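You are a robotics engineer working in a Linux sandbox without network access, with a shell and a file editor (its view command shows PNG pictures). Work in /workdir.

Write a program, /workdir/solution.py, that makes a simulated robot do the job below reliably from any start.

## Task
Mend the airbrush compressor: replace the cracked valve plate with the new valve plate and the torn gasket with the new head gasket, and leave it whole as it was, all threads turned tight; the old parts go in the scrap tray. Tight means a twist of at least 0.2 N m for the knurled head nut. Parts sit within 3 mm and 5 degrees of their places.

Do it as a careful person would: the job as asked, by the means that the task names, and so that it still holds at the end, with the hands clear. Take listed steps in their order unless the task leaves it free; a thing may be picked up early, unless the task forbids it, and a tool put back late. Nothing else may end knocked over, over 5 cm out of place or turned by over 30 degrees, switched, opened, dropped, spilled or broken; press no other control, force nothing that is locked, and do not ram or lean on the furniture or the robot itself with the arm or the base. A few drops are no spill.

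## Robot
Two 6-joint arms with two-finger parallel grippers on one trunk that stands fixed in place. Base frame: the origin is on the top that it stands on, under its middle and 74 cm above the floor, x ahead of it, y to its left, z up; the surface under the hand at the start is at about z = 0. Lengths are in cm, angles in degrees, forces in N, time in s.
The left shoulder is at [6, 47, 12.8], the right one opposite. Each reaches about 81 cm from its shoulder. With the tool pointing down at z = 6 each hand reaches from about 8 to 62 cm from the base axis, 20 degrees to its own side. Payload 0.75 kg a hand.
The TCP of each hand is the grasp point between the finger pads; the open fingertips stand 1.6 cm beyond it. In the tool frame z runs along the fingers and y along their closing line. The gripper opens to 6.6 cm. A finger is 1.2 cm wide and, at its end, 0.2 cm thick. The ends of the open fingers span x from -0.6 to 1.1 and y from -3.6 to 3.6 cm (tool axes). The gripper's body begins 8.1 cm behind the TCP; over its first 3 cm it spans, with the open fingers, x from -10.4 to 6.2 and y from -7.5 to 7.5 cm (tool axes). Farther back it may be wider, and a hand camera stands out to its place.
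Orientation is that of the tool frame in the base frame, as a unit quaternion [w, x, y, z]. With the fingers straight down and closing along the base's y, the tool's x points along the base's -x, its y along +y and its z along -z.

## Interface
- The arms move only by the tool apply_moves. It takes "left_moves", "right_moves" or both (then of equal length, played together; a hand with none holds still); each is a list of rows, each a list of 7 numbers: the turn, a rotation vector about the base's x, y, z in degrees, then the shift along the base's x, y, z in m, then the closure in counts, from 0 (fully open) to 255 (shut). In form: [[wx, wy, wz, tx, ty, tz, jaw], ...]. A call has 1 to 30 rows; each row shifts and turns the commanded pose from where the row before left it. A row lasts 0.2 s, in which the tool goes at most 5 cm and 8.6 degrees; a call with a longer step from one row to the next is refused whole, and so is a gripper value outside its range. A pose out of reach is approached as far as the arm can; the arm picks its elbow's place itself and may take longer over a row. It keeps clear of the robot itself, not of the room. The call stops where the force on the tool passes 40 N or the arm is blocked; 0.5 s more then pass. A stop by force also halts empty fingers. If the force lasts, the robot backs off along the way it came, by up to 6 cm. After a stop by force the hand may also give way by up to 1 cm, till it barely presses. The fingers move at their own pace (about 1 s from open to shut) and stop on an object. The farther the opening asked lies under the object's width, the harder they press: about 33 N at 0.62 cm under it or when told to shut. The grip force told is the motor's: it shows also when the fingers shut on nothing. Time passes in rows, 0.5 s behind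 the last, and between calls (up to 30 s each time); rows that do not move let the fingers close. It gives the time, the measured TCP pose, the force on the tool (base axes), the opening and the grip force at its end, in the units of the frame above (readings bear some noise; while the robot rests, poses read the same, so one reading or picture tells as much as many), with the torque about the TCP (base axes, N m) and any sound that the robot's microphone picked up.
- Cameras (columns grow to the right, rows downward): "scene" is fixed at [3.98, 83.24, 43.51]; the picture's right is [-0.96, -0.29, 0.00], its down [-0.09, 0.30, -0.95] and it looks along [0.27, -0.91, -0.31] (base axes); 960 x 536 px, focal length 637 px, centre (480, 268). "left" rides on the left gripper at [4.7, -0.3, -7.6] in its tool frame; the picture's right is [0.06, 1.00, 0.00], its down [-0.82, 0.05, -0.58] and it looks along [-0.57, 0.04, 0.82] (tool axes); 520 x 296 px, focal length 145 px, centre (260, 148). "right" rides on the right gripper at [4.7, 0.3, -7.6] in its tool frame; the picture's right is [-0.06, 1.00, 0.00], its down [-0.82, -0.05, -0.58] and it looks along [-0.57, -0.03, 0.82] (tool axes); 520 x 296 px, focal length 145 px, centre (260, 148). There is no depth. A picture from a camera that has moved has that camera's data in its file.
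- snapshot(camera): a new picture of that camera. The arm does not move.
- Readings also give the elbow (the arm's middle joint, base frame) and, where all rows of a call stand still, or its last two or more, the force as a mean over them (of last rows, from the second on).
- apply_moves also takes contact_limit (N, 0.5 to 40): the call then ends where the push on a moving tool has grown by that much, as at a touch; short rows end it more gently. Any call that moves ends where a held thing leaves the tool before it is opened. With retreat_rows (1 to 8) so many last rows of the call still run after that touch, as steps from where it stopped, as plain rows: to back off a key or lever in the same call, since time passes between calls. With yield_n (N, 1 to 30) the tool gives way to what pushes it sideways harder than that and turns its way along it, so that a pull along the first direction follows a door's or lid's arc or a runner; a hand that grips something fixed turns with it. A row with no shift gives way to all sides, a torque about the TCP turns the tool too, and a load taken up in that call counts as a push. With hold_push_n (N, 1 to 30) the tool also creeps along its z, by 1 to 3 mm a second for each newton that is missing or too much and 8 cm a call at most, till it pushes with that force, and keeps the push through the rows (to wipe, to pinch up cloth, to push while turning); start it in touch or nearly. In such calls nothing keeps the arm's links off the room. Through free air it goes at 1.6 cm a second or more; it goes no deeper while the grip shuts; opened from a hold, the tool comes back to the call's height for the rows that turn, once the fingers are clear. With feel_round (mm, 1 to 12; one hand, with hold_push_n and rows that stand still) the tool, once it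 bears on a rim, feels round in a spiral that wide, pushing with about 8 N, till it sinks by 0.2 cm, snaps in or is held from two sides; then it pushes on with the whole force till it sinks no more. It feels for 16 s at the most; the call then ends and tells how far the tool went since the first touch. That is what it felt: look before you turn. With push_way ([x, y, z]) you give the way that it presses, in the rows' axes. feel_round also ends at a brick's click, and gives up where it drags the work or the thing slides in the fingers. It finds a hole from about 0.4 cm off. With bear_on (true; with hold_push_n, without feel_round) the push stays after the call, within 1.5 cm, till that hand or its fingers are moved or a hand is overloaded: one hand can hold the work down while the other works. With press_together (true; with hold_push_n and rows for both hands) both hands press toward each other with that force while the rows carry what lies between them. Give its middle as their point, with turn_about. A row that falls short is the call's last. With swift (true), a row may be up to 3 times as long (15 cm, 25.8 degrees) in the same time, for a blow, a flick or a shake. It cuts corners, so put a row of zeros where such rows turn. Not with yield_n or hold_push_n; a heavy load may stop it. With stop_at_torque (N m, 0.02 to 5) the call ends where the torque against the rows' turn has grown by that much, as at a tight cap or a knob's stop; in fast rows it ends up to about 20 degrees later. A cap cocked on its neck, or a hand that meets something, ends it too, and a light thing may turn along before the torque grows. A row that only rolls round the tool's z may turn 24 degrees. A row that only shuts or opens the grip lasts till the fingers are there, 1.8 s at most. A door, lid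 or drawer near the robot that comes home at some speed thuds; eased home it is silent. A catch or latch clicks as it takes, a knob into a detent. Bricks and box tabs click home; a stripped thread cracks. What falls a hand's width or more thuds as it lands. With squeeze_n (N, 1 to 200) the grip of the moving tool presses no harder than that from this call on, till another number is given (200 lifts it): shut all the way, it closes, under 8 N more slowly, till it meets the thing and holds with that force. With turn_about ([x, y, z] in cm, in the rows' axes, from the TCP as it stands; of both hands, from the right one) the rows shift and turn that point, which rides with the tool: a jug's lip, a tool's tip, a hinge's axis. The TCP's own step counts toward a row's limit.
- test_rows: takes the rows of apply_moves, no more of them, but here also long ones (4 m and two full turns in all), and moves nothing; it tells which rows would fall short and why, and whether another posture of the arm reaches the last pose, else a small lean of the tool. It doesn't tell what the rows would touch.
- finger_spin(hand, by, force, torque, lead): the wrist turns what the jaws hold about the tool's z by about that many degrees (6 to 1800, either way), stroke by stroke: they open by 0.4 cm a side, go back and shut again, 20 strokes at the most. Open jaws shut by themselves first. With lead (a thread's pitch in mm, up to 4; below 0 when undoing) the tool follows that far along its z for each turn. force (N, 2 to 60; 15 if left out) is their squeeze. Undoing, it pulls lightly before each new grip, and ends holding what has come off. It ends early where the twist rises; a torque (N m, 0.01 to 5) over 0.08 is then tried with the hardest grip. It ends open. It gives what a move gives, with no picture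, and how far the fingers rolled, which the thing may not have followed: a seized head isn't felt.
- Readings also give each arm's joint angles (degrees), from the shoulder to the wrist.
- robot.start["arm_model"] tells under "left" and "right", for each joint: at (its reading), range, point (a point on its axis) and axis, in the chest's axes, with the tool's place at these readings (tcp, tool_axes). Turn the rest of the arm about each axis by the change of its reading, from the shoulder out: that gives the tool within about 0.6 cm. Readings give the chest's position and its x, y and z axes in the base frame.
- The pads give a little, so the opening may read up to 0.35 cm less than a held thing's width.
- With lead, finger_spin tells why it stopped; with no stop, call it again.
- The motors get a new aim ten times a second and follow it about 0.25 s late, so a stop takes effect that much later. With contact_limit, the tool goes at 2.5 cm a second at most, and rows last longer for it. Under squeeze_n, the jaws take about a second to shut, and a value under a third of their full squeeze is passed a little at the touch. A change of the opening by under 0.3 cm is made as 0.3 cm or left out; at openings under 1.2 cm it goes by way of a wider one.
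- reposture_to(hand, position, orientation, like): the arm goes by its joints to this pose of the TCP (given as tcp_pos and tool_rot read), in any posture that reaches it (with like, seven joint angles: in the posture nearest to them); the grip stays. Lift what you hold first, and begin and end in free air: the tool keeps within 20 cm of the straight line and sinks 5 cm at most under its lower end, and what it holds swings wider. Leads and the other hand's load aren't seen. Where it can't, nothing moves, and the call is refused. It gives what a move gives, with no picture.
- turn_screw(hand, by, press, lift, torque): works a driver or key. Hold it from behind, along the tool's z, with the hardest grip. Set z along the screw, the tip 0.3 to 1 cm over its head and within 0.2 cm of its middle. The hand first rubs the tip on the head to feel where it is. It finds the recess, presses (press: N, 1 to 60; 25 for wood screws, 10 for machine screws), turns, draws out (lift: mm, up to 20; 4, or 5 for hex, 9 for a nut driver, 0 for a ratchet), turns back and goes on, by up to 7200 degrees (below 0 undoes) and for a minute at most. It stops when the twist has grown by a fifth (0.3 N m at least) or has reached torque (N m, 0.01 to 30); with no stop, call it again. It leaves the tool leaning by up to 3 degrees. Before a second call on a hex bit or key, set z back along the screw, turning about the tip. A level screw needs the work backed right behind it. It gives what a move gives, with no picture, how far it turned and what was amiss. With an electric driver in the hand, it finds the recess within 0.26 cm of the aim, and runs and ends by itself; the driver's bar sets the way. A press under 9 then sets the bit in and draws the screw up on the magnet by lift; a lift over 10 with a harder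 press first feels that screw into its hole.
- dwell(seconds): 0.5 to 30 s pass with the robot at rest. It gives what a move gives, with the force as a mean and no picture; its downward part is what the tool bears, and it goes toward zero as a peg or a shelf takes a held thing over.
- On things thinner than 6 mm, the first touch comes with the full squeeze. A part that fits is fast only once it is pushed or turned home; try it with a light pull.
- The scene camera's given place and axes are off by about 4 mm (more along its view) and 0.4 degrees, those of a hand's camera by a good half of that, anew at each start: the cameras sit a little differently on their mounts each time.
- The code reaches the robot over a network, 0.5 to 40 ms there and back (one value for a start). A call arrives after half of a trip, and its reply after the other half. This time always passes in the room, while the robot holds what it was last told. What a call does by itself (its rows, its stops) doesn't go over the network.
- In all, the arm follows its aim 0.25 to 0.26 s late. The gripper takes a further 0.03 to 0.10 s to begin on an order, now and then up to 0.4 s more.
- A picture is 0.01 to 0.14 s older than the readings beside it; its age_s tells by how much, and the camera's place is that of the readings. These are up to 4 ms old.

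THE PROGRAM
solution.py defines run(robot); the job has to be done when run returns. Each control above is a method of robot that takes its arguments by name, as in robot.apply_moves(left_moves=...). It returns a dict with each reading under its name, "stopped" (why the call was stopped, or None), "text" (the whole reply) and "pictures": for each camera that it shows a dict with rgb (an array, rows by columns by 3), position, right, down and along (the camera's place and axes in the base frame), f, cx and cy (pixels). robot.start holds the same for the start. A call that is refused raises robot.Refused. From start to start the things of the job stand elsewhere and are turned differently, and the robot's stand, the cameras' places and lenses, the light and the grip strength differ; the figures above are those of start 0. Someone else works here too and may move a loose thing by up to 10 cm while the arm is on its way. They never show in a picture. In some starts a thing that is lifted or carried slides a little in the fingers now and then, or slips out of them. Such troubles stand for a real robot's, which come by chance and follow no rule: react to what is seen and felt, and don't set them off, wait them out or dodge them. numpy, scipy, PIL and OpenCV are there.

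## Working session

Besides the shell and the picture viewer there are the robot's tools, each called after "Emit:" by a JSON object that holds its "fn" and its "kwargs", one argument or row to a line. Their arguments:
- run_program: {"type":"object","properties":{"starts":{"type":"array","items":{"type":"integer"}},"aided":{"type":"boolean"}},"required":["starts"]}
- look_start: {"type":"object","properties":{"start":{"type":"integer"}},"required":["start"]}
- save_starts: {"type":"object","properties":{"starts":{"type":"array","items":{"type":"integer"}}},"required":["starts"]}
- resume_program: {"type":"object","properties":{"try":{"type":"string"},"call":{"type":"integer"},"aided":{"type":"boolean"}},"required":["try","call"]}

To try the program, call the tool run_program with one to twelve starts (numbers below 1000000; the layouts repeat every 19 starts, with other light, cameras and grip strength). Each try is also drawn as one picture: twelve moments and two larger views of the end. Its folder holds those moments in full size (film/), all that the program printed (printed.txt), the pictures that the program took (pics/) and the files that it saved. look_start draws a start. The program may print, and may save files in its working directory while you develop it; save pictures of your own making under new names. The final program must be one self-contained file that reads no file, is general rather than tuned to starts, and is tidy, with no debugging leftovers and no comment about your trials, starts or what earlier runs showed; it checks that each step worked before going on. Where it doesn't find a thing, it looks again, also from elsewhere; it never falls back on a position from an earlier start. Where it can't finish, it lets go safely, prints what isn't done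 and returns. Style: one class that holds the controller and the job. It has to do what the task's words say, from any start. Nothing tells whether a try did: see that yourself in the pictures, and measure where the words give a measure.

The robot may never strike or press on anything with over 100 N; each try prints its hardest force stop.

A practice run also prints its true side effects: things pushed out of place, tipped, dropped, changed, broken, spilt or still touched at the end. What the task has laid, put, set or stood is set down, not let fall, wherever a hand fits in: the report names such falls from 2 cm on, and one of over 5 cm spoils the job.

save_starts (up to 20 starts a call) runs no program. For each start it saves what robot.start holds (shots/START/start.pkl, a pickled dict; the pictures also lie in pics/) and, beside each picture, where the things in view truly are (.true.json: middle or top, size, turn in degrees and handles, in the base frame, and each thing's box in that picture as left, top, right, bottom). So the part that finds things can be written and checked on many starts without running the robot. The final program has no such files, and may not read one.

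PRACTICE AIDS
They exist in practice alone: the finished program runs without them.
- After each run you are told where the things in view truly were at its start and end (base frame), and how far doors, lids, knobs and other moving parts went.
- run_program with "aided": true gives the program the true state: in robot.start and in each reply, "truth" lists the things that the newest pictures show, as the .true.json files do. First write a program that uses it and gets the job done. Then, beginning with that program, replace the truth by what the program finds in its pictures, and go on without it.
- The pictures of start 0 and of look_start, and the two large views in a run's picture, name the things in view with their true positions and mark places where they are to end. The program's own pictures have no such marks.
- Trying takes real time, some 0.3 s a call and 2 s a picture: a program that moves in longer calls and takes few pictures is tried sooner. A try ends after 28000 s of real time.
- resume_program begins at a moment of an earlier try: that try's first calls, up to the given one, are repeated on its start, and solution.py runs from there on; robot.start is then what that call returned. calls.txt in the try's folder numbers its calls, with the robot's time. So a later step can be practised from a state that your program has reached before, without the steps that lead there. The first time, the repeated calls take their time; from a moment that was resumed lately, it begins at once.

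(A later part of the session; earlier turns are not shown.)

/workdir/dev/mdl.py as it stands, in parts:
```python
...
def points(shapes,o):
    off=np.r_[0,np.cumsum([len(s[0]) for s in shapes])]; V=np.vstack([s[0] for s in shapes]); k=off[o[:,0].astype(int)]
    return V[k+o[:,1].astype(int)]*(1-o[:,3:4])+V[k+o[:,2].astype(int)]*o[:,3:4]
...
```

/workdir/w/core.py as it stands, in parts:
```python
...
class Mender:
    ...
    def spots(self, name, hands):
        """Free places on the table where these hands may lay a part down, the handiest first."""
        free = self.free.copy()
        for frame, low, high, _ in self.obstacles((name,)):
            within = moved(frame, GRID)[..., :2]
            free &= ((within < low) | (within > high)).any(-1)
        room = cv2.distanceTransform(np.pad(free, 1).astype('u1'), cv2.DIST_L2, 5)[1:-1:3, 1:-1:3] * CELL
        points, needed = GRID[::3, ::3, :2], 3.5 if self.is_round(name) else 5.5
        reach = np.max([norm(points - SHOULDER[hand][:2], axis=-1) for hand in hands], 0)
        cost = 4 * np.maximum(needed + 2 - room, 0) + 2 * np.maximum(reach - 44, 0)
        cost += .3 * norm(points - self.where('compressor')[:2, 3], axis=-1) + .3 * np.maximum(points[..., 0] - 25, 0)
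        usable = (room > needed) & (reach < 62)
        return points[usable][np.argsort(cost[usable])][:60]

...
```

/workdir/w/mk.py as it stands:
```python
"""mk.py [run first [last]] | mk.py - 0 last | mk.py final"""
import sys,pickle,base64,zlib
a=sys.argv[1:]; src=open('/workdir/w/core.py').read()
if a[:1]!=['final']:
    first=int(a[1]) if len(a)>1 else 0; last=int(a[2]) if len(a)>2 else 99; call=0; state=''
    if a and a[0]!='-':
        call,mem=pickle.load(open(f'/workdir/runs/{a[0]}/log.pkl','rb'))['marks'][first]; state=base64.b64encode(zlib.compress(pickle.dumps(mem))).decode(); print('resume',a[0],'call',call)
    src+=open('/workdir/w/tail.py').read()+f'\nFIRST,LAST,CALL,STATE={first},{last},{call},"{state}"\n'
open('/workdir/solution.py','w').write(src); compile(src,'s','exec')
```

Emit:
{"fn": "run_program", "kwargs": {
  "starts": [0,13],
  "aided": true
}}

```text
start 0: the program ran to its end; ended at 193 s after 125 calls; force stops 0; side effects: none; picture: runs/017_start0/film.png
truly, at the start (base frame, cm): airbrush compressor middle [27.9, 3.1, 9.5], turned -106.0 degrees; valve plate middle [28.7, 27.9, 2.0], turned -94.0 degrees; head gasket middle [38.3, 27.3, 1.9], turned -94.0 degrees; cylinder head middle [29.3, 2.7, 14.2], turned -106.0 degrees; head cover middle [29.3, 2.7, 15.9], turned -106.0 degrees; spacer sleeve middle [30.2, 5.6, 16.9], turned -106.0 degrees; spacer sleeve middle [28.5, -0.3, 16.9], turned -106.0 degrees; knurled head nut middle [30.2, 5.6, 18.1], turned -106.0 degrees; knurled head nut middle [28.5, -0.3, 18.1], turned -106.0 degrees; cracked valve plate middle [29.3, 2.7, 12.2], turned -106.0 degrees; torn gasket middle [29.3, 2.7, 12.8], turned -106.0 degrees; scrap tray inside top [35.2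, -29.5, 0.4], turned -111.0 degrees; spares board middle [33.5, 27.6, 0.8], turned -94.0 degrees; scrap tray middle [35.2, -29.5, 1.3], turned -111.0 degrees; compressor leaflet middle [62.6, 0.0, 13.3], turned -90.0 degrees
truly, at the end (base frame, cm): airbrush compressor middle [27.9, 3.1, 9.5], turned -106.0 degrees; valve plate middle [28.7, 27.9, 2.0], turned -94.0 degrees; head gasket middle [38.3, 27.3, 1.9], turned -94.0 degrees; cylinder head middle [29.3, 2.7, 14.2], turned -106.0 degrees; head cover middle [29.3, 2.7, 15.9], turned -106.0 degrees; spacer sleeve middle [30.2, 5.6, 16.9], turned -106.0 degrees; spacer sleeve middle [28.5, -0.3, 16.9], turned -106.0 degrees; knurled head nut middle [18.9, 6.4, 0.7], turned 51.0 degrees; knurled head nut middle [28.5, -0.3, 18.1], turned -106.0 degrees; cracked valve plate middle [29.3, 2.7, 12.2], turned -106.0 degrees; torn gasket middle [29.3, 2.7, 12.8], turned -106.0 degrees; scrap tray inside top [35.2, -29.5, 0.4], turned -111.0 degrees; polishing cloth middle [33.8, -52.4, 1.7], its own corners [[34.6, -53.3, 0.1], [39.1, -43.9, 0.1], [36.4, -45.2, 3.4], [26.4, -65.6, 0.1]], 26% lying open; scrap tray middle [35.2, -29.5, 1.3], turned -111.0 degrees; spares board middle [33.5, 27.6, 0.8], turned -94.0 degrees
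END 125 193.1 last step 1

start 13: the program ran to its end; ended at 187 s after 121 calls; force stops 0; side effects: none; picture: runs/017_start13/film.png
truly, at the start (base frame, cm): airbrush compressor middle [36.9, -4.4, 9.5], turned -96.0 degrees; valve plate middle [27.8, 20.6, 2.0], turned -98.0 degrees; head gasket middle [37.3, 19.2, 1.9], turned -98.0 degrees; cylinder head middle [38.4, -4.6, 14.2], turned -96.0 degrees; head cover middle [38.4, -4.6, 15.9], turned -96.0 degrees; knurled head nut middle [38.7, -1.5, 18.1], turned -96.0 degrees; knurled head nut middle [38.1, -7.7, 18.1], turned -96.0 degrees; cracked valve plate middle [38.4, -4.6, 12.2], turned -96.0 degrees; torn gasket middle [38.4, -4.6, 12.8], turned -96.0 degrees; scrap tray inside top [34.1, -32.4, 0.4], turned -104.0 degrees; scrap tray middle [34.1, -32.4, 1.3], turned -104.0 degrees; compressor leaflet middle [60.6, -6.6, 13.3], turned -94.0 degrees; spares board middle [32.5, 19.9, 0.8], turned -98.0 degrees
truly, at the end (base frame, cm): airbrush compressor middle [36.9, -4.4, 9.5], turned -95.0 degrees; valve plate middle [27.8, 20.6, 2.0], turned -98.0 degrees; head gasket middle [37.3, 19.2, 1.9], turned -98.0 degrees; cylinder head middle [38.3, -4.6, 14.2], turned -95.0 degrees; head cover middle [38.3, -4.6, 15.9], turned -95.0 degrees; spacer sleeve middle [38.6, -1.5, 16.9], turned -95.0 degrees; spacer sleeve middle [38.1, -7.7, 16.9], turned -95.0 degrees; knurled head nut middle [24.0, -7.4, 0.7], turned -113.0 degrees; knurled head nut middle [38.1, -7.7, 18.1], turned -95.0 degrees; cracked valve plate middle [38.3, -4.6, 12.2], turned -95.0 degrees; torn gasket middle [38.3, -4.6, 12.8], turned -95.0 degrees; scrap tray inside top [34.1, -32.4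, 0.4], turned -104.0 degrees; polishing cloth middle [33.8, -57.4, 1.7], its own corners [[34.7, -58.3, 0.1], [39.2, -48.8, 0.1], [36.4, -50.2, 3.4], [26.4, -70.6, 0.1]], 26% lying open; scrap tray middle [34.1, -32.4, 1.3], turned -104.0 degrees; spares board middle [32.5, 19.9, 0.8], turned -98.0 degrees
END 121 186.7 last step 1
```

```bash
cd /workdir/runs; cat 017_start0/trace.txt; echo; cat 017_start13/trace.txt
```

```text
STEP 0 look round call 0 time 0.0
  travel 3 left [22.  26.  31.   0.  18.  52.7] miss [-0.02 -0.07 -0.12] [0.15 0.06 0.21]
  travel 5 left [25.   20.   31.    0.    0.   54.87] miss [-0.23  0.38 -0.06] [-0.11  0.34 -0.11]
  travel 7 left [38.   20.   31.    0.    0.   40.16] miss [-0.42  0.18  0.14] [0.11 0.11 0.11]
  travel 9 right [ 22.  -26.   31.    0.   18.  -52.7] miss [-0.03  0.07 -0.18] [-0.36  0.06 -0.06]
  travel 11 right [ 25.   -20.    31.     0.     0.   -54.87] miss [-0.13 -0.4   0.07] [-0.23  0.23  0.11]
  travel 13 right [ 38.   -20.    31.     0.     0.   -40.16] miss [-0.2  -0.08  0.05] [ 0.11 -0.23 -0.11]
  sight 14 compressor  True 0.63 4 chg [  29.17    2.25    0.     -0.     -0.   -107.33] off [ 0.47 -0.02 -1.33]
  travel 15 left [30.   44.18 28.    0.    0.    0.  ] miss [ 0.04 -0.1  -0.  ] [-0.01 -0.23  0.28]
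  travel 16 right [26.79 -2.81 25.    0.    0.    0.  ] miss [-0.18 -0.4   0.18] [ 0.13 -0.01 -0.39]
  sight 17 compressor  True 0.63 1 chg [-0.31 -0.11  0.    0.    0.   -0.11] off [ 0.16 -0.12 -1.44]
  travel 18 right [26.79 -2.81 25.    0.    0.   50.  ] miss [-0.1  -0.25  0.39] [ 0.12  0.03 -0.43]
  sight 19 compressor  True 0.69 1 chg [-0.08 -0.17  0.    0.    0.    0.63] off [ 0.07 -0.3  -0.81]
  travel 20 right [ 26.79  -2.81  25.     0.     0.   100.  ] miss [-0.01 -0.1   0.57] [ 0.54 -0.29 -0.41]
  sight 21 compressor  True 0.68 1 chg [ 0.03  0.24  0.    0.    0.   -0.19] off [ 0.11 -0.06 -1.  ]
  travel 22 right [ 26.79  -2.81  25.     0.     0.   -50.  ] miss [ 0.21 -0.21  0.61] [ 0.53 -0.41 -0.09]
  sight 23 compressor  True 0.58 1 chg [-0.02 -0.04  0.    0.    0.    0.15] off [ 0.09 -0.09 -0.85]
  travel 24 right [  26.79   -2.81   25.      0.      0.   -100.  ] miss [ 0.15 -0.08  0.33] [ 0.46 -0.15 -0.13]
  sight 25 compressor  True 0.6 1 chg [-0.   -0.01  0.    0.    0.    0.05] off [ 0.08 -0.1  -0.79]
  travel 26 right [ 30.   -44.18  28.     0.     0.     0.  ] miss [0.09 0.13 0.03] [ 0.01  0.03 -0.3 ]
  travel 27 left [28.27  4.41 25.    0.    0.    0.  ] miss [-0.08  0.26  0.21] [-0.28 -0.23  0.23]
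  sight 28 compressor  True 0.57 4 chg [ 0.07  0.48  0.    0.    0.   -0.52] off [ 0.15  0.37 -1.31]
  travel 29 left [28.27  4.41 25.    0.    0.   50.  ] miss [0.07 0.18 0.55] [-0.48 -0.29 -0.39]
  sight 30 compressor  True 0.61 1 chg [-0.    0.04  0.    0.    0.   -0.04] off [ 0.15  0.41 -1.35]
  travel 31 left [ 28.27   4.41  25.     0.     0.   100.  ] miss [-0.12  0.06  0.51] [-0.37 -0.35 -0.64]
  sight 32 compressor  True 0.57 4 chg [ 0.01  0.04  0.    0.    0.   -0.05] off [ 0.16  0.46 -1.4 ]
  travel 33 left [ 28.27   4.41  25.     0.     0.   -50.  ] miss [-0.1  -0.02  0.23] [-0.47 -0.02  0.29]
  sight 34 compressor  True 0.68 1 chg [-0.01 -0.08  0.    0.    0.    0.08] off [ 0.14  0.38 -1.32]
  travel 35 left [  28.27    4.41   25.      0.      0.   -100.  ] miss [-0.1   0.02  0.22] [-0.26 -0.13  0.23]
  sight 36 compressor  True 0.6 1 chg [-0.  0.  0.  0.  0. -0.] off [ 0.14  0.38 -1.32]
  sight 4 valve plate table True 0.53 7 chg [ 29.25  27.39   1.59   0.17  -0.07 -94.86] ERR [-0.35 -0.28 -0.01] true [28.7, 27.9, 2.0] yaw -94.0 tilt 0
  sight 4 head gasket table True 0.51 4 chg [ 39.54  26.6    0.22  -0.24   0.37 -95.79] ERR [ 0.36 -0.24 -1.43] true [38.3, 27.3, 1.9] yaw -94.0 tilt 0
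  sight 4 scrap tray table False 0.02 4 chg [0. 0. 0. 0. 0. 0.] 
  sight 6 scrap tray table True 0.67 1 chg [  33.9   -28.09   -0.28    0.37    0.2  -111.41] ERR [-0.93  1.75 -0.33] true [35.2, -29.5, 1.3] yaw -111.0 tilt 0
>> Done: look round.
STEP 1 take the first nut off call 36 time 51.8
  travel 37 left [  30.57    5.41   22.55    0.      0.   -150.  ] miss [-0.1  -0.14 -0.37] [0.16 0.07 0.16]
  sight 38 compressor  True 0.59 1 chg [-0.02 -0.1   0.    0.    0.    0.11] off [ 0.12  0.28 -1.21]
  lower 44 calls 6 until 1.90 got 1.83 miss [0.05 0.03] [0.29 0.07 0.22] F [5.7, -11.2, 2.3]
  sight 45 compressor  True 0.6 1 chg [-0.01 -0.04  0.    0.    0.    0.04] off [ 0.11  0.24 -1.17]
  lower 50 calls 5 until 0.00 got -0.18 miss [-0.01  0.04] [ 0.54  0.03 -0.12] F [4.9, -9.2, 2.8]
  shut 52 first nut 2.23 22.4
  shut 56 first nut 2.44 22.7
  shut 60 first nut 2.48 22.6
  shut 64 first nut 2.48 22.2
  shut 68 first nut 2.48 22.7
  shut 72 first nut 2.48 22.0
  shut 76 first nut 2.48 22.9
  shut 80 first nut 2.44 23.1
  lift 85 calls 3 True [-0.04  0.06  2.24] F [-5.5, 8.7, -4.5]
 route first nut park left park lean 12 to [19.5  6.5  0. ] 148 cpu 0.0
  travel 86 left [30.69  5.48 22.74 -0.1  12.   59.74] miss [-0.32  0.08  0.4 ] [-0.2  -0.35  0.02]
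  sight 87 compressor  True 0.63 1 chg [ 0.02 -0.03  0.    0.    0.    0.03] off [ 0.13  0.21 -1.14]
  lower 90 calls 3 until 2.20 got 2.26 miss [ 0.04 -0.05] [ 0.1  -0.22  0.05] F [2.3, -4.4, 4.0]
  sight 91 compressor  True 0.59 1 chg [0. 0. 0. 0. 0. 0.] off [ 0.13  0.21 -1.14]
  lower 95 calls 4 until 0.00 got -0.03 miss [-0.    0.06] [0.81 0.59 0.09] F [8.2, -11.7, 4.1]
  shut 96 first nut 2.48 33.0
  lift 99 calls 3 True [-0.07  0.27  2.81] F [-8.0, 10.7, -5.8]
  sight 100 first nut left True 0.49 4 chg [-0.05 -0.03  0.   -0.    0.15 -0.  ] ERR [-0.04  0.05  0.07] true [30.1, 5.9, 21.5] yaw -96.0 tilt 1
  travel 102 left [  19.26    6.62    5.28   -6.57  -10.68 -139.74] miss [ 0.15 -0.08  0.52] [-0.74  0.01  0.29]
  sight 103 first nut left True 0.65 1 chg [ 0.02 -0.01  0.   -0.   -0.08  0.  ] ERR [ 0.29 -0.09 -0.13] true [19.1, 6.5, 4.8] yaw 52.0 tilt 1
  lower 114 calls 11 until -1.00 got -0.02 miss [-0.   -0.03] [-0.46 -0.42  0.  ] F [-1.5, 2.3, 15.7]
  lift 122 calls 7 True [ 0.   -0.06  3.05] F [-1.2, 0.0, -4.7]
  sight 123 first nut table True 0.59 1 chg [ 0.07  0.15 -0.08  0.   -0.   -0.  ] ERR [ 0.23 -0.06 -0.14] true [18.9, 6.4, 0.7] yaw 51.0 tilt 0
>> Done: take the first nut off.
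  travel 125 left [30.   44.18 28.    0.    0.    0.  ] miss [-0.33 -0.05 -0.12] [-0.11  0.04 -0.95]
END 125 193.1 [   0.37   -0.56   -0.08    0.38   -1.63    1.39    0.3     0.     -0.06    0.09    0.12    0.02   -0.6    -0.14    0.13    0.18    0.71   -0.57    0.22    0.04   -0.06    0.3     0.14    0.07
   29.49    2.5  -107.14]

STEP 0 look round call 0 time 0.0
  travel 3 left [22.  26.  31.   0.  18.  52.7] miss [ 0.12  0.08 -0.34] [ 0.34  0.42 -0.05]
  travel 5 left [25.   20.   31.    0.    0.   54.87] miss [-0.2   0.41  0.21] [-0.11  0.23 -0.  ]
  travel 7 left [38.   20.   31.    0.    0.   40.16] miss [-0.41 -0.16  0.39] [-0.23 -0.11  0.11]
  travel 9 right [ 22.  -26.   31.    0.   18.  -52.7] miss [-0.01  0.04 -0.24] [-0.58  0.19 -0.02]
  travel 11 right [ 25.   -20.    31.     0.     0.   -54.87] miss [-0.11 -0.36  0.03] [0.11 0.34 0.  ]
  travel 13 right [ 38.   -20.    31.     0.     0.   -40.16] miss [-0.19 -0.03  0.12] [ 0.34 -0.11 -0.34]
  sight 10 compressor  False 0.1 7 chg [0. 0. 0. 0. 0. 0.] 
  sight 14 compressor  True 0.6 1 chg [ 38.07  -4.91   0.    -0.    -0.   -94.26] off [ 0.39 -0.26  1.74]
  travel 15 right [ 30.   -44.18  28.     0.     0.     0.  ] miss [ 0.26  0.08 -0.06] [ 0.01 -0.27 -0.05]
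  travel 16 left [31.67  5.45 25.    0.    0.    0.  ] miss [-0.06  0.33  0.43] [-0.37 -0.19  0.65]
  sight 17 compressor  True 0.46 4 chg [-0.01  0.09  0.    0.    0.   -0.22] off [ 0.37 -0.16  1.52]
  travel 18 left [31.67  5.45 25.    0.    0.   50.  ] miss [-0.12  0.13  0.53] [-0.37 -0.49 -0.5 ]
  sight 19 compressor  True 0.42 4 chg [-0.19 -0.25  0.    0.    0.    0.3 ] off [ 0.19 -0.41  1.82]
  travel 20 left [ 31.67   5.45  25.     0.     0.   100.  ] miss [-0.1   0.01  0.32] [-0.29 -0.22 -0.38]
  sight 21 compressor  True 0.5 4 chg [-0.01  0.02  0.    0.    0.   -0.09] off [ 0.18 -0.39  1.73]
  travel 22 left [ 31.67   5.45  25.     0.     0.   -50.  ] miss [-0.14  0.05  0.4 ] [-0.31 -0.04  0.26]
  sight 23 compressor  True 0.45 4 chg [0.04 0.01 0.   0.   0.   0.05] off [ 0.22 -0.38  1.78]
  travel 24 left [  31.67    5.45   25.      0.      0.   -100.  ] miss [-0.07  0.01  0.28] [-0.35 -0.08  0.31]
  sight 25 compressor  True 0.53 4 chg [-0.05 -0.04  0.    0.    0.    0.01] off [ 0.17 -0.42  1.79]
  travel 26 left [30.   44.18 28.    0.    0.    0.  ] miss [ 0.04 -0.17  0.03] [-0.02  0.13 -0.93]
  travel 27 right [35.42 -8.01 25.    0.    0.    0.  ] miss [ 0.07 -0.4   0.36] [ 0.34 -0.21 -0.41]
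  sight 28 compressor  True 0.59 1 chg [-0.39  0.4   0.    0.    0.   -0.44] off [-0.23 -0.04  1.34]
  travel 29 right [35.42 -8.01 25.    0.    0.   50.  ] miss [ 0.01 -0.23  0.34] [ 0.08 -0.06 -0.77]
  sight 30 compressor  True 0.66 1 chg [-0.01 -0.    0.    0.    0.   -0.14] off [-0.24 -0.04  1.21]
  travel 31 right [ 35.42  -8.01  25.     0.     0.   100.  ] miss [-0.04 -0.08  0.56] [ 0.31 -0.46 -0.57]
  sight 32 compressor  True 0.67 1 chg [-0.02  0.03  0.    0.    0.   -0.01] off [-0.26 -0.01  1.2 ]
  travel 33 right [ 35.42  -8.01  25.     0.     0.   -50.  ] miss [-0.06  0.04  0.22] [ 0.24 -0.03  0.62]
  sight 34 compressor  True 0.63 1 chg [-0.01  0.02  0.    0.    0.    0.04] off [-0.27  0.01  1.24]
  travel 35 right [  35.42   -8.01   25.      0.      0.   -100.  ] miss [-0.03  0.05  0.09] [ 0.07 -0.1   0.24]
  sight 36 compressor  True 0.61 1 chg [-0.01  0.02  0.    0.    0.    0.03] off [-0.28  0.03  1.27]
  sight 4 valve plate table True 0.46 7 chg [ 27.43  20.65   1.17   0.12  -0.05 -97.37] ERR [ 0.13  0.01 -0.43] true [27.8, 20.6, 2.0] yaw -98.0 tilt 0
  sight 4 head gasket table True 0.59 1 chg [ 37.47  19.1    0.36  -0.37   0.18 -97.33] ERR [ 0.63 -0.36 -1.29] true [37.3, 19.2, 1.9] yaw -98.0 tilt 0
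  sight 4 scrap tray table False 0 0 chg [0. 0. 0. 0. 0. 0.] 
  sight 6 scrap tray table False 0.16 4 chg [0. 0. 0. 0. 0. 0.] 
  sight 8 scrap tray table False 0.31 4 chg [0. 0. 0. 0. 0. 0.] 
  sight 10 scrap tray table True 0.67 1 chg [ 35.05 -31.98   0.08  -0.03   0.14 -13.83] ERR [0.28 0.22 0.03] true [34.1, -32.4, 1.3] yaw -104.0 tilt 0
>> Done: look round.
STEP 1 take the first nut off call 36 time 54.8
  travel 37 right [  38.64   -1.25   22.54    6.11   -4.36 -150.  ] miss [ 0.19 -0.42  0.63] [ 4.43 -3.21 -0.06]
  sight 38 compressor  True 0.6 1 chg [ 0.05 -0.07  0.    0.    0.   -0.17] off [-0.23 -0.05  1.1 ]
  lower 43 calls 5 until 1.90 got 1.34 miss [0.01 0.03] [ 2.65 -1.58 -0.07] F [6.2, 10.0, 3.9]
  sight 44 compressor  True 0.6 1 chg [-0.    0.    0.    0.    0.    0.01] off [-0.23 -0.04  1.11]
  lower 48 calls 4 until 0.00 got -0.19 miss [0.06 0.15] [-0.05 -0.1  -0.1 ] F [5.5, 8.6, 3.0]
  shut 50 first nut 2.35 22.5
  shut 54 first nut 2.38 22.5
  shut 58 first nut 2.38 20.4
  shut 62 first nut 2.31 22.8
  shut 66 first nut 2.27 23.1
  shut 70 first nut 2.33 23.1
  shut 74 first nut 2.33 22.7
  shut 78 first nut 2.49 22.9
  lift 84 calls 4 True [0.   0.07 2.33] F [10.3, 13.3, 3.7]
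 route first nut park right park lean 16 to [24. -7.  0.] 6 cpu 0.0
  travel 85 right [38.42 -1.51 22.75 13.03 -9.29  0.  ] miss [ 0.06  0.15 -0.62] [-0.69  0.41  0.36]
  sight 86 compressor  True 0.56 4 chg [-0.   -0.    0.    0.    0.   -0.06] off [-0.21 -0.04  0.05]
  lower 86 calls 0 until 2.20 got 2.10 miss [0.1  0.12] [-0.67  0.46  0.32] F [8.7, 11.7, 3.3]
  sight 87 compressor  True 0.55 4 chg [-0.   -0.    0.    0.    0.   -0.03] off [-0.21 -0.04  0.02]
  lower 94 calls 7 until 0.00 got -0.02 miss [-0.02  0.04] [ 0.08 -0.03 -0.05] F [7.7, 8.9, 3.1]
  shut 95 first nut 2.38 32.8
  lift 98 calls 3 True [-0.13 -0.15  2.5 ] F [-6.1, -9.9, -5.9]
  sight 99 first nut right True 0.53 4 chg [ 0.18 -0.1   0.03  0.01 -0.06  0.  ] ERR [ 0.07  0.14 -0.02] true [38.6, -1.6, 21.3] yaw -64.0 tilt 1
  travel 100 right [ 23.43  -6.96   5.26   1.58 -15.78 -60.71] miss [0.07 0.16 0.65] [ 0.99 -0.06  0.11]
  sight 101 first nut right True 0.7 1 chg [-0.04  0.02  0.   -0.    0.   -0.  ] ERR [0.15 0.08 0.11] true [23.9, -7.1, 4.7] yaw -113.0 tilt 1
  lower 111 calls 10 until -1.00 got 0.05 miss [ 0.04 -0.1 ] [-0.08 -0.39 -0.08] F [-4.0, -10.9, 12.5]
  lift 119 calls 7 True [ 0.06 -0.2   3.03] F [-0.4, -0.4, -3.8]
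  sight 120 first nut table True 0.68 1 chg [ 0.07  0.   -0.04 -0.    0.    0.  ] ERR [ 0.14  0.09 -0.04] true [24.0, -7.4, 0.7] yaw -113.0 tilt 0
>> Done: take the first nut off.
  travel 121 right [ 30.   -44.18  28.     0.     0.     0.  ] miss [-0.31 -0.07 -0.17] [-0.12 -0.05 -0.07]
END 121 186.7 [ -0.5   -0.82   0.35  -0.51   1.11  -1.26  -0.06  -0.17  -0.13   0.04  -0.02   0.02   0.74   0.37  -0.61  -0.86  -0.68   1.41  -0.04   0.26   0.09  -0.08   0.22   0.18  38.35  -4.31 -94.98]
```

```bash
cd /workdir/w && python3 - <<'E'
s=open('core.py').read()
s=s.replace('''        usable = (room > needed)''','''        if len(hands) == 1:     # the middle is kept for passing parts from hand to hand
            cost += np.maximum(16 - abs(points[..., 1]), 0)
        usable = (room > needed)''')
open('core.py','w').write(s)
E
python3 mk.py
```

```text
(no output)
```

Emit:
{"fn": "run_program", "kwargs": {
  "starts": [0,13,9],
  "aided": true
}}

```text
start 0: the program ran to its end; ended at 969 s after 861 calls; force stops 6, the hardest at 44 N; side effects: none; picture: runs/018_start0/film.png
truly, at the start (base frame, cm): airbrush compressor middle [27.9, 3.1, 9.5], turned -106.0 degrees; valve plate middle [28.7, 27.9, 2.0], turned -94.0 degrees; head gasket middle [38.3, 27.3, 1.9], turned -94.0 degrees; cylinder head middle [29.3, 2.7, 14.2], turned -106.0 degrees; head cover middle [29.3, 2.7, 15.9], turned -106.0 degrees; spacer sleeve middle [30.2, 5.6, 16.9], turned -106.0 degrees; spacer sleeve middle [28.5, -0.3, 16.9], turned -106.0 degrees; knurled head nut middle [30.2, 5.6, 18.1], turned -106.0 degrees; knurled head nut middle [28.5, -0.3, 18.1], turned -106.0 degrees; cracked valve plate middle [29.3, 2.7, 12.2], turned -106.0 degrees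; torn gasket middle [29.3, 2.7, 12.8], turned -106.0 degrees; scrap tray inside top [35.2, -29.5, 0.4], turned -111.0 degrees; spares board middle [33.5, 27.6, 0.8], turned -94.0 degrees; scrap tray middle [35.2, -29.5, 1.3], turned -111.0 degrees; compressor leaflet middle [62.6, 0.0, 13.3], turned -90.0 degrees
truly, at the end (base frame, cm): airbrush compressor middle [27.9, 3.1, 9.5], turned -106.0 degrees; valve plate middle [28.7, 27.9, 2.0], turned -94.0 degrees; head gasket middle [38.3, 27.3, 1.9], turned -94.0 degrees; cylinder head middle [7.1, 13.7, 1.1], turned -107.0 degrees; head cover middle [16.3, 25.7, 0.6], turned -107.0 degrees; spacer sleeve middle [14.4, 17.0, 0.6], turned -121.0 degrees; spacer sleeve middle [10.5, -15.6, 0.6], turned -76.0 degrees; knurled head nut middle [22.0, 16.9, 0.7], turned 137.0 degrees; knurled head nut middle [19.6, -15.8, 0.7], turned -46.0 degrees; cracked valve plate middle [29.3, 2.7, 12.2], turned -106.0 degrees; torn gasket middle [31.1, -33.9, 0.7], turned -16.0 degrees; scrap tray inside top [34.2, -32.0, 0.4], turned -106.0 degrees; polishing cloth middle [33.8, -52.4, 1.7], its own corners [[34.6, -53.3, 0.1], [39.1, -43.9, 0.1], [36.4, -45.2, 3.4], [26.4, -65.6, 0.1]], 26% lying open; scrap tray middle [34.2, -32.0, 1.3], turned -106.0 degrees; spares board middle [33.5, 27.6, 0.8], turned -94.0 degrees
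Once more: the torn gasket is not in the tray.
Once more: the torn gasket is not in the tray.
Once more: the torn gasket is not in the tray.
Once more: the torn gasket is not in the tray.
Once more: the torn gasket is not in the tray.
Once more: the torn gasket is not in the tray.
Once more: the torn gasket is not in the tray.
Once more: the torn gasket is not in the tray.
Once more: the torn gasket is not in the tray.
Once more: the torn gasket is not in the tray.
Giving up: the torn gasket could not be brought to its place. Not done: scrap the torn gasket, scrap the cracked plate, fit the valve plate, fit the head gasket, fit the cylinder head, fit the head cover, fit the first sleeve, fit the second sleeve, screw the first nut tight, screw the second nut tight.
END 861 968.7 last step 7

start 13: the program ran to its end; ended at 572 s after 443 calls; force stops 2, the hardest at 42 N; side effects: none; picture: runs/018_start13/film.png
truly, at the start (base frame, cm): airbrush compressor middle [36.9, -4.4, 9.5], turned -96.0 degrees; valve plate middle [27.8, 20.6, 2.0], turned -98.0 degrees; head gasket middle [37.3, 19.2, 1.9], turned -98.0 degrees; cylinder head middle [38.4, -4.6, 14.2], turned -96.0 degrees; head cover middle [38.4, -4.6, 15.9], turned -96.0 degrees; knurled head nut middle [38.7, -1.5, 18.1], turned -96.0 degrees; knurled head nut middle [38.1, -7.7, 18.1], turned -96.0 degrees; cracked valve plate middle [38.4, -4.6, 12.2], turned -96.0 degrees; torn gasket middle [38.4, -4.6, 12.8], turned -96.0 degrees; scrap tray inside top [34.1, -32.4, 0.4], turned -104.0 degrees; scrap tray middle [34.1, -32.4, 1.3], turned -104.0 degrees; compressor leaflet middle [60.6, -6.6, 13.3], turned -94.0 degrees; spares board middle [32.5, 19.9,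 0.8], turned -98.0 degrees
truly, at the end (base frame, cm): airbrush compressor middle [36.9, -4.4, 9.5], turned -95.0 degrees; valve plate middle [27.8, 20.6, 2.0], turned -98.0 degrees; head gasket middle [37.3, 19.2, 1.9], turned -98.0 degrees; cylinder head middle [20.6, -7.4, 1.1], turned -140.0 degrees; head cover middle [10.4, -23.9, 0.6], turned -95.0 degrees; spacer sleeve middle [14.9, -16.2, 0.6], turned -84.0 degrees; spacer sleeve middle [19.2, -29.8, 0.6], turned -106.0 degrees; knurled head nut middle [22.3, -16.4, 0.7], turned -56.0 degrees; knurled head nut middle [19.2, -22.4, 0.7], turned 22.0 degrees; cracked valve plate middle [38.3, -4.6, 12.2], turned -95.0 degrees; torn gasket middle [37.1, -32.6, 0.7], turned 75.0 degrees; scrap tray inside top [34.3, -32.4, 0.4], turned -105.0 degrees; polishing cloth middle [33.8, -57.4, 1.7], its own corners [[34.7, -58.3, 0.1], [39.2, -48.8, 0.1], [36.4, -50.2, 3.4], [26.4, -70.6, 0.1]], 26% lying open; scrap tray middle [34.3, -32.4, 1.3], turned -105.0 degrees; spares board middle [32.5, 19.9, 0.8], turned -98.0 degrees
Giving up: neither hand can bring the cracked plate to its place. Not done: scrap the cracked plate, fit the valve plate, fit the head gasket, fit the cylinder head, fit the head cover, fit the first sleeve, fit the second sleeve, screw the first nut tight, screw the second nut tight.
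END 443 571.8 last step 8

start 9: the program ran to its end; ended at 747 s after 641 calls; force stops 2, the hardest at 42 N; side effects: none; picture: runs/018_start9/film.png
truly, at the start (base frame, cm): airbrush compressor middle [26.3, 4.9, 9.5], turned -63.0 degrees; valve plate middle [29.1, 30.1, 2.0], turned -91.0 degrees; head gasket middle [38.7, 29.9, 1.9], turned -91.0 degrees; cylinder head middle [27.7, 5.6, 14.2], turned -63.0 degrees; head cover middle [27.7, 5.6, 15.9], turned -63.0 degrees; spacer sleeve middle [26.3, 8.4, 16.9], turned -63.0 degrees; spacer sleeve middle [29.1, 2.9, 16.9], turned -63.0 degrees; knurled head nut middle [26.3, 8.4, 18.1], turned -63.0 degrees; knurled head nut middle [29.1, 2.9, 18.1], turned -63.0 degrees; cracked valve plate middle [27.7, 5.6, 12.2], turned -63.0 degrees; torn gasket middle [27.7, 5.6, 12.8], turned -63.0 degrees; scrap tray inside top [33.8, -24.6, 0.4], turned -79.0 degrees; polishing cloth middle [33.8, -47.4, 1.7], its own corners [[34.6, -48.3, 0.1], [39.1, -38.9, 0.1], [36.4, -40.2, 3.4], [26.4, -60.6, 0.1]], 26% lying open; spares board middle [33.9, 30.0, 0.8], turned -91.0 degrees; scrap tray middle [33.8, -24.6, 1.3], turned -79.0 degrees; folded t-shirt middle [14.1, -75.3, 3.1], turned -89.0 degrees
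truly, at the end (base frame, cm): airbrush compressor middle [26.3, 4.9, 9.5], turned -63.0 degrees; valve plate middle [29.1, 30.1, 2.0], turned -91.0 degrees; head gasket middle [38.7, 29.9, 1.9], turned -91.0 degrees; cylinder head middle [5.8, 29.2, 1.1], turned -63.0 degrees; head cover middle [14.9, 32.0, 0.6], turned -63.0 degrees; spacer sleeve middle [11.8, 24.6, 0.6], turned -137.0 degrees; spacer sleeve middle [35.8, 18.2, 0.6], turned 15.0 degrees; knurled head nut middle [11.7, 17.0, 0.7], turned -10.0 degrees; knurled head nut middle [13.7, 21.4, 0.7], turned 52.0 degrees; cracked valve plate middle [27.6, 5.7, 12.2], turned -63.0 degrees; torn gasket middle [12.9, 0.5, 0.3], turned -91.0 degrees; scrap tray inside top [33.8, -24.6, 0.4], turned -79.0 degrees; polishing cloth middle [33.8, -47.4, 1.7], its own corners [[34.6, -48.3, 0.1], [39.1, -38.9, 0.1], [36.4, -40.2, 3.4], [26.4, -60.6, 0.1]], 26% lying open; spares board middle [33.9, 30.0, 0.8], turned -91.0 degrees; scrap tray middle [33.8, -24.6, 1.3], turned -79.0 degrees; folded t-shirt middle [14.1, -75.3, 3.1], turned -89.0 degrees
Once more: the fingers met something beside the torn gasket.
Once more: the fingers met something beside the torn gasket.
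Once more: the fingers met something beside the torn gasket.
Once more: the fingers met something beside the torn gasket.
Once more: the fingers met something beside the torn gasket.
Once more: the fingers met something beside the torn gasket.
Once more: the fingers met something beside the torn gasket.
Once more: the fingers met something beside the torn gasket.
Once more: the fingers met something beside the torn gasket.
Giving up: the torn gasket could not be brought to its place. Not done: scrap the torn gasket, scrap the cracked plate, fit the valve plate, fit the head gasket, fit the cylinder head, fit the head cover, fit the first sleeve, fit the second sleeve, screw the first nut tight, screw the second nut tight.
END 641 747.0 last step 7
```

```bash
cd /workdir/runs; awk '/STEP 5/,0' 018_start0/trace.txt | cut -c1-190 | head -75; echo; awk '/STEP 7/,0' 018_start9/trace.txt | cut -c1-190 | sed -n 12,30p;  echo; awk '/STEP 7/,0' 018_start13/trace.txt | cut -c1-190 | tail -18
```

```text
STEP 5 take the head cover off call 300 time 416.0
 route head cover park left park lean 0 to [16.5 26.   0. ] -107 cpu 0.0
  travel 301 right [ 30.   -44.18  28.     0.     0.     0.  ] miss [-0.25 -0.05 -0.27] [ 0.42 -3.43  0.4 ]
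  travel 302 left [ 29.45   2.55  22.6    0.     0.   -44.83] miss [0.07 0.18 0.41] [-0.16 -0.3   0.52]
  sight 303 compressor  True 0.63 1 chg [-0.03 -0.08  0.    0.    0.    0.08] off [ 0.07  0.08 -0.93]
  lower 310 calls 7 until 1.90 got 1.94 miss [ 0.01 -0.01] [ 0.14  0.21 -0.22] F [5.6, -10.5, 2.8]
  sight 311 compressor  True 0.62 1 chg [ 0.   -0.02  0.    0.    0.    0.05] off [ 0.07  0.06 -0.88]
  lower 318 calls 7 until 0.00 got -0.05 miss [-0.04 -0.06] [0.01 0.09 0.12] F [5.4, -8.5, 2.1]
  shut 319 head cover 5.47 32.9
  lift 326 calls 7 True [-0.04  0.02  5.32] F [-5.9, 11.4, -6.0]
  sight 327 head cover left True 0.69 1 chg [-0.12  0.    0.06  0.01 -0.16 -0.17] ERR [-0.01  0.04 -0.01] true [29.3, 2.8, 21.2] yaw -106.0 tilt 0
  travel 328 left [ 16.48  25.93   5.12   0.23  -0.06 -43.28] miss [ 0.27 -0.14  0.25] [-0.46 -0.11  0.03]
  sight 329 head cover left True 0.77 1 chg [-0.02  0.03 -0.02 -0.02  0.11 -0.08] ERR [-0.08  0.15 -0.27] true [16.5, 25.6, 4.5] yaw -107.0 tilt 0
  lower 340 calls 11 until -1.00 got 0.01 miss [0.04 0.02] [-0.27 -0.24  0.02] F [-2.5, 6.4, 31.0]
  lift 346 calls 5 True [-0.01 -0.03  2.22] F [-0.5, -0.2, -3.8]
  sight 347 head cover table True 0.78 1 chg [ 0.04  0.05 -0.22 -0.24 -0.02 -0.01] ERR [-0.1   0.15 -0.3 ] true [16.3, 25.7, 0.6] yaw -107.0 tilt 0
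>> Done: take the head cover off.
STEP 6 take the cylinder head off call 347 time 465.9
 route cylinder head park left park lean 0 to [ 7.5 14.   0. ] -107 cpu 0.0
  travel 348 left [ 29.36   2.6   23.     0.     0.   -44.63] miss [-0.14  0.2   0.39] [-0.12 -0.32  0.15]
  sight 349 compressor  True 0.66 1 chg [ 0.01  0.07  0.    0.    0.   -0.08] off [ 0.09  0.12 -0.96]
  lower 357 calls 8 until 3.10 got 3.06 miss [-0.05  0.01] [0.07 0.   0.3 ] F [5.6, -11.6, 3.4]
  sight 358 compressor  True 0.64 1 chg [0.01 0.01 0.   0.   0.   0.  ] off [ 0.1   0.13 -0.95]
  lower 366 calls 8 until 0.00 got -0.01 miss [ 0.01 -0.06] [-0.46 -0.3   0.29] F [3.2, -7.6, 1.9]
  shut 367 cylinder head 5.14 32.8
  lift 378 calls 11 True [-0.03 -0.1   7.73] F [-6.4, 11.6, -8.2]
  sight 379 cylinder head left True 0.62 1 chg [ 0.04  0.05 -0.04  0.01 -0.44 -0.14] ERR [-0.05 -0.06 -0.02] true [29.4, 2.6, 21.9] yaw -106.0 tilt 0
  travel 380 left [  7.43  13.96   5.63   0.15  -0.03 -19.22] miss [ 0.11 -0.22  0.34] [-0.44  0.   -0.07]
  sight 381 cylinder head left True 0.58 1 chg [ 0.01  0.01 -0.   -0.2   0.38  0.01] ERR [ 0.13 -0.07 -0.26] true [7.2, 13.6, 5.2] yaw -107.0 tilt 0
  lower 394 calls 13 until -1.00 got -0.27 miss [ 0.08 -0.06] [-0.44  0.05  0.14] F [2.8, 0.1, 16.7]
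  lift 402 calls 7 True [ 0.04 -0.01  3.76] F [-0.2, 0.5, -3.5]
  sight 403 cylinder head table True 0.67 1 chg [-0.01 -0.11  0.   -0.08  0.8  -0.11] ERR [ 0.08  0.01 -0.27] true [7.1, 13.7, 1.1] yaw -107.0 tilt 0
>> Done: take the cylinder head off.
STEP 7 scrap the torn gasket call 403 time 519.8
 route torn gasket scrap right scrap lean 12 to [ 32.79 -31.25   0.4 ] -21 cpu 0.0
  travel 404 left [30.   44.18 28.    0.    0.    0.  ] miss [-0.25  0.1  -0.27] [-0.02 -0.16 -0.66]
  travel 405 right [29.34  2.27 22.59 11.48 -3.5   8.39] miss [-0.13 -0.24  0.26] [ 3.26 -0.97 -0.49]
  sight 406 compressor  True 0.6 1 chg [-0.02  0.01  0.    0.    0.   -0.02] off [ 0.08  0.14 -0.97]
  lower 419 calls 13 until 1.40 got 1.15 miss [-0.03  0.03] [ 0.25 -0.16 -0.12] F [4.0, 7.2, 1.6]
  sight 420 compressor  True 0.42 4 chg [-0.01  0.02  0.    0.    0.    0.07] off [ 0.07  0.16 -0.9 ]
  lower 425 calls 5 until 0.00 got 0.05 miss [ 0.01 -0.11] [ 0.07 -0.18 -0.19] F [2.9, 4.7, -0.6]
  shut 426 torn gasket 5.69 33.3
  lift 437 calls 11 True [-0.02  0.08  8.22] F [-4.7, -11.5, -5.5]
  sight 438 torn gasket right True 0.6 1 chg [-0.02 -0.11  0.09 -0.12 -0.15  0.07] ERR [-0.04  0.01  0.06] true [29.3, 2.8, 21.1] yaw -106.0 tilt 1
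  travel 439 right [ 33.22 -31.3   14.04   4.65  11.48 128.5 ] miss [ 0.14  0.25 -0.14] [ 1.34  3.13 -0.43]
  sight 440 scrap tray table True 0.63 4 chg [ 0.38  0.43 -4.22 -0.15 -0.53  0.47] ERR [-0.61  0.94 -4.65] true [35.2, -29.5, 1.3] yaw -111.0 tilt 0
  travel 441 right [ 33.5  -31.79   5.54   4.56  11.52 130.  ] miss [0.29 0.08 0.58] [ 1.31  2.33 -0.01]
  sight 442 torn gasket right True 0.61 1 chg [-0.06  0.1  -0.03 -0.04  0.12 -0.04] ERR [ 0.29 -0.04  0.22] true [33.4, -31.3, 4.5] yaw -20.0 tilt 3
  lower 456 calls 14 until -1.00 got 0.10 miss [ 0.08 -0.13] [ 0.48  0.02 -0.02] F [-6.7, -5.0, 31.6]
  lift 463 calls 6 True [-0.01 -0.13  2.15] F [0.0, -1.6, -4.9]
  sight 464 torn gasket table True 0.63 1 chg [-0.04 -0.11  0.09 -0.11  0.   -0.14] ERR [ 0.29 -0.07  0.15] true [33.2, -31.7, 0.7] yaw -21.0 tilt 0
>> Once more: the torn gasket is not in the tray.
 route torn gasket scrap right scrap lean 0 to [ 33.08 -31.74   0.4 ] -21 cpu 0.0
  travel 465 right [ 33.08 -31.94   7.1   -0.1    0.04 -50.23] miss [ 0.14 -0.06 -0.21] [-1.29 -2.9  -0.16]
  sight 466 torn gasket table True 0.54 4 chg [ 0.02  0.02 -0.01 -0.13  0.2  -0.14] ERR [ 0.31 -0.06  0.14] true [33.2, -31.7, 0.7] yaw -21.0 tilt 0
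  lower 473 calls 7 until 1.40 got 1.44 miss [-0.03 -0.01] [ 0.22 -0.23  0.24] F [-0.1, 1.5, 2.5]
  sight 474 torn gasket table True 0.48 4 chg [ 0.   -0.03 -0.01 -0.05 -0.03 -0.05] ERR [ 0.31 -0.08  0.13] true [33.2, -31.7, 0.7] yaw -21.0 tilt 0
  lower 478 calls 4 until 0.00 got 0.02 miss [-0.01 -0.01] [ 0.22 -0.24  0.17] F [0.4, 0.8, 2.5]
  shut 479 torn gasket 5.69 33.0
  lift 482 calls 3 True [-0.49  0.76  1.4 ] F [1.7, -0.2, -2.6]
  sight 483 torn gasket right True 0.48 4 chg [ 0.01  0.01  0.02 -0.23 -0.2  -0.11] ERR [ 0.38 -0.08  0.14] true [32.6, -31.0, 2.1] yaw -20.0 tilt 0
  travel 484 right [ 33.06 -31.75  13.96   0.18  -0.15 -50.3 ] miss [-0.32  0.04 -0.45] [-1.6  -2.35 -0.3 ]
  sight 485 scrap tray table True 0.42 4 chg [ 0.48 -0.53 -0.05  0.24 -0.05 -0.56] ERR [-1.07  1.07 -4.7 ] true [35.0, -29.9, 1.3] yaw -111.0 tilt 0
  travel 486 right [ 32.37 -32.     5.46   0.18  -0.16 -51.09] miss [-0.03  0.12  0.47] [-0.99 -3.77  0.12]
  sight 487 torn gasket right True 0.49 4 chg [-0.01  0.02  0.04  0.   -1.8   0.09] ERR [0.33 0.01 0.26] true [32.5, -31.7, 4.4] yaw -21.0 tilt 4
REPLY 502 stopped in row 2 (right hand): the force on the tool passed its limit at 42 N (the readings are from after the stop); the commanded pose is now the measured one []
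  lower 502 calls 15 until -1.00 got 0.15 miss [0.01 0.15] [ 1.17 -1.05 -0.36] F [-0.9, 0.0, 1.1]
  lift 507 calls 4 True [-0.06  0.02  2.21] F [-0.5, 0.0, -4.1]
  sight 508 torn gasket table True 0.51 4 chg [ 0.01 -0.33 -0.02 -0.16  0.05 -0.09] ERR [ 0.32 -0.05  0.13] true [32.4, -31.9, 0.7] yaw -21.0 tilt 0
>> Once more: the torn gasket is not in the tray.
 route torn gasket scrap right scrap lean 0 to [ 32.39 -31.99   0.4 ] -22 cpu 0.0
  travel 509 right [ 32.31 -32.11   7.1   -0.13   0.11 -51.52] miss [ 0.06 -0.08  0.02] [-0.01  0.19  0.02]
  sight 510 torn gasket table True 0.55 4 chg [-0.01  0.02 -0.01 -0.11 -0.12  0.02] ERR [ 0.32 -0.03  0.11] true [32.4, -31.9, 0.7] yaw -21.0 tilt 0
  lower 517 calls 7 until 1.40 got 1.46 miss [0.03 0.02] [-0.09  0.05 -0.12] F [1.1, 0.6, 2.1]
  sight 518 torn gasket table True 0.51 4 chg [ 0.01 -0.01  0.05 -0.01  0.03  0.03] ERR [ 0.33 -0.04  0.16] true [32.4, -31.9, 0.7] yaw -21.0 tilt 0

  sight 430 torn gasket left True 0.71 1 chg [-0.04  0.01  0.01 -0.05 -0.29  0.03] ERR [ 0.   -0.09 -0.01] true [13.2, 0.1, 4.6] yaw -90.0 tilt 1
  lower 441 calls 11 until -1.00 got 0.06 miss [-0.04 -0.05] [-0.55  0.21 -0.24] F [-1.8, 3.2, 11.8]
  lift 448 calls 6 True [0.04 0.01 2.12] F [0.2, -3.3, -3.1]
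  sight 449 torn gasket table True 0.69 1 chg [-0.01 -0.09 -0.09 -0.    0.06  0.24] ERR [ 0.01 -0.03 -0.08] true [12.9, 0.5, 0.3] yaw -91.0 tilt 0
 route torn gasket scrap right scrap lean 8 to [ 32.42 -26.49   0.4 ] 11 cpu 0.0
  travel 450 left [30.   44.18 28.    0.    0.    0.  ] miss [-0.26 -0.42  0.08] [-0.31 -0.31 -0.44]
  travel 451 right [13.36  0.24  7.17  8.06  0.01  8.86] miss [0.5  0.09 1.09] [ 0.62 -0.04 -0.36]
  sight 452 torn gasket table True 0.65 1 chg [-0.3  -0.03  0.11  0.07 -0.66 -0.07] ERR [-0.01  0.27  0.04] true [12.9, 0.5, 0.3] yaw -91.0 tilt 0
  lower 461 calls 9 until 1.40 got 1.23 miss [0.08 0.02] [0.16 0.04 0.23] F [0.3, 1.4, 2.9]
  sight 462 torn gasket table True 0.67 1 chg [-0.11 -0.01 -0.04 -0.02  0.14 -0.07] ERR [-0.02  0.38 -0.  ] true [12.9, 0.5, 0.3] yaw -91.0 tilt 0
  lower 472 calls 10 until 0.00 got 0.37 miss [ 0.07 -0.02] [ 0.36 -0.   -0.36] F [-1.7, -15.9, 21.4]
>> Once more: the fingers met something beside the torn gasket.
 route torn gasket scrap right scrap lean 8 to [ 32.42 -26.49   0.4 ] 11 cpu 0.0
  travel 473 right [13.32  0.66  7.17  7.53 -0.06  8.6 ] miss [0.11 0.26 1.03] [0.6  0.03 0.13]
  sight 474 torn gasket table True 0.65 1 chg [ 0.12 -0.    0.09  0.01 -0.13  0.06] ERR [-0.02  0.26  0.09] true [12.9, 0.5, 0.3] yaw -91.0 tilt 0
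  lower 482 calls 8 until 1.40 got 1.43 miss [-0.    0.02] [0.24 0.13 0.22] F [1.4, 0.8, 2.6]
  sight 483 torn gasket table True 0.66 1 chg [-0.13  0.02 -0.09 -0.09  0.27 -0.  ] ERR [ 0.    0.39 -0.  ] true [12.9, 0.5, 0.3] yaw -91.0 tilt 0
  lower 492 calls 9 until 0.00 got 0.37 miss [ 0.01 -0.03] [0.25 0.19 0.07] F [-2.1, -9.2, 21.2]
>> Once more: the fingers met something beside the torn gasket.

  lower 400 calls 9 until 1.40 got 1.43 miss [ 0.01 -0.06] [ 0.06 -0.05 -0.09] F [8.7, 9.6, 2.3]
  sight 401 compressor  True 0.5 4 chg [ 0.01 -0.01  0.    0.    0.    0.01] off [-0.17 -0.15  0.18]
  lower 407 calls 6 until 0.00 got 0.03 miss [-0.02  0.04] [ 0.27 -0.46 -0.16] F [6.3, 8.1, 1.7]
  shut 408 torn gasket 5.68 32.6
  lift 419 calls 11 True [-0.01  0.06  8.13] F [-8.7, -10.9, -7.5]
  sight 420 torn gasket right True 0.56 4 chg [ 0.02  0.06  0.03 -0.28  0.09  0.27] ERR [0.04 0.11 0.01] true [38.3, -4.6, 21.0] yaw -95.0 tilt 0
  travel 421 right [  37.58  -32.27   14.08   -7.88    2.29 -129.23] miss [0.1  0.62 0.2 ] [-0.72  0.41  0.79]
  sight 422 scrap tray table True 0.7 1 chg [ 0.16 -0.   -0.12 -1.13 -0.02  0.4 ] ERR [0.48 0.56 0.08] true [34.1, -32.4, 1.3] yaw -104.0 tilt 0
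  travel 423 right [  37.74  -32.28    5.58   -7.9     2.23 -128.69] miss [0.22 0.66 1.01] [-0.08 -0.42  0.46]
  sight 424 torn gasket right True 0.61 1 chg [-0.   -0.14  0.04 -0.09  0.49  0.12] ERR [0.25 0.11 0.1 ] true [37.8, -32.1, 5.1] yaw 76.0 tilt 0
  lower 435 calls 11 until -1.00 got 0.08 miss [0.05 0.03] [-0.19 -0.17 -0.82] F [0.5, -2.0, 17.6]
  lift 441 calls 5 True [0.02 0.06 1.83] F [-0.4, 0.6, -4.1]
  sight 442 torn gasket table True 0.64 1 chg [-0.01  0.34 -0.01  0.14 -0.03  0.11] ERR [0.3  0.07 0.01] true [37.1, -32.6, 0.7] yaw 75.0 tilt 0
>> Done: scrap the torn gasket.
STEP 8 scrap the cracked plate call 442 time 547.0
>> Giving up: neither hand can bring the cracked plate to its place. Not done: scrap the cracked plate, fit the valve plate, fit the head gasket, fit the cylinder head, fit the head cover, f
  travel 443 right [ 30.   -44.18  28.     0.     0.     0.  ] miss [-0.05  0.43 -0.14] [-0.15 -0.18 -0.13]
END 443 571.8 [ -0.38  -0.84   0.39  -0.48   1.13  -1.01  -0.06  -0.17  -0.13   0.05   0.     0.03   0.84  -0.02   0.04  -0.8   -0.93   1.36   0.     0.26   0.12  -0.04   0.17   0.15  38.23 
```

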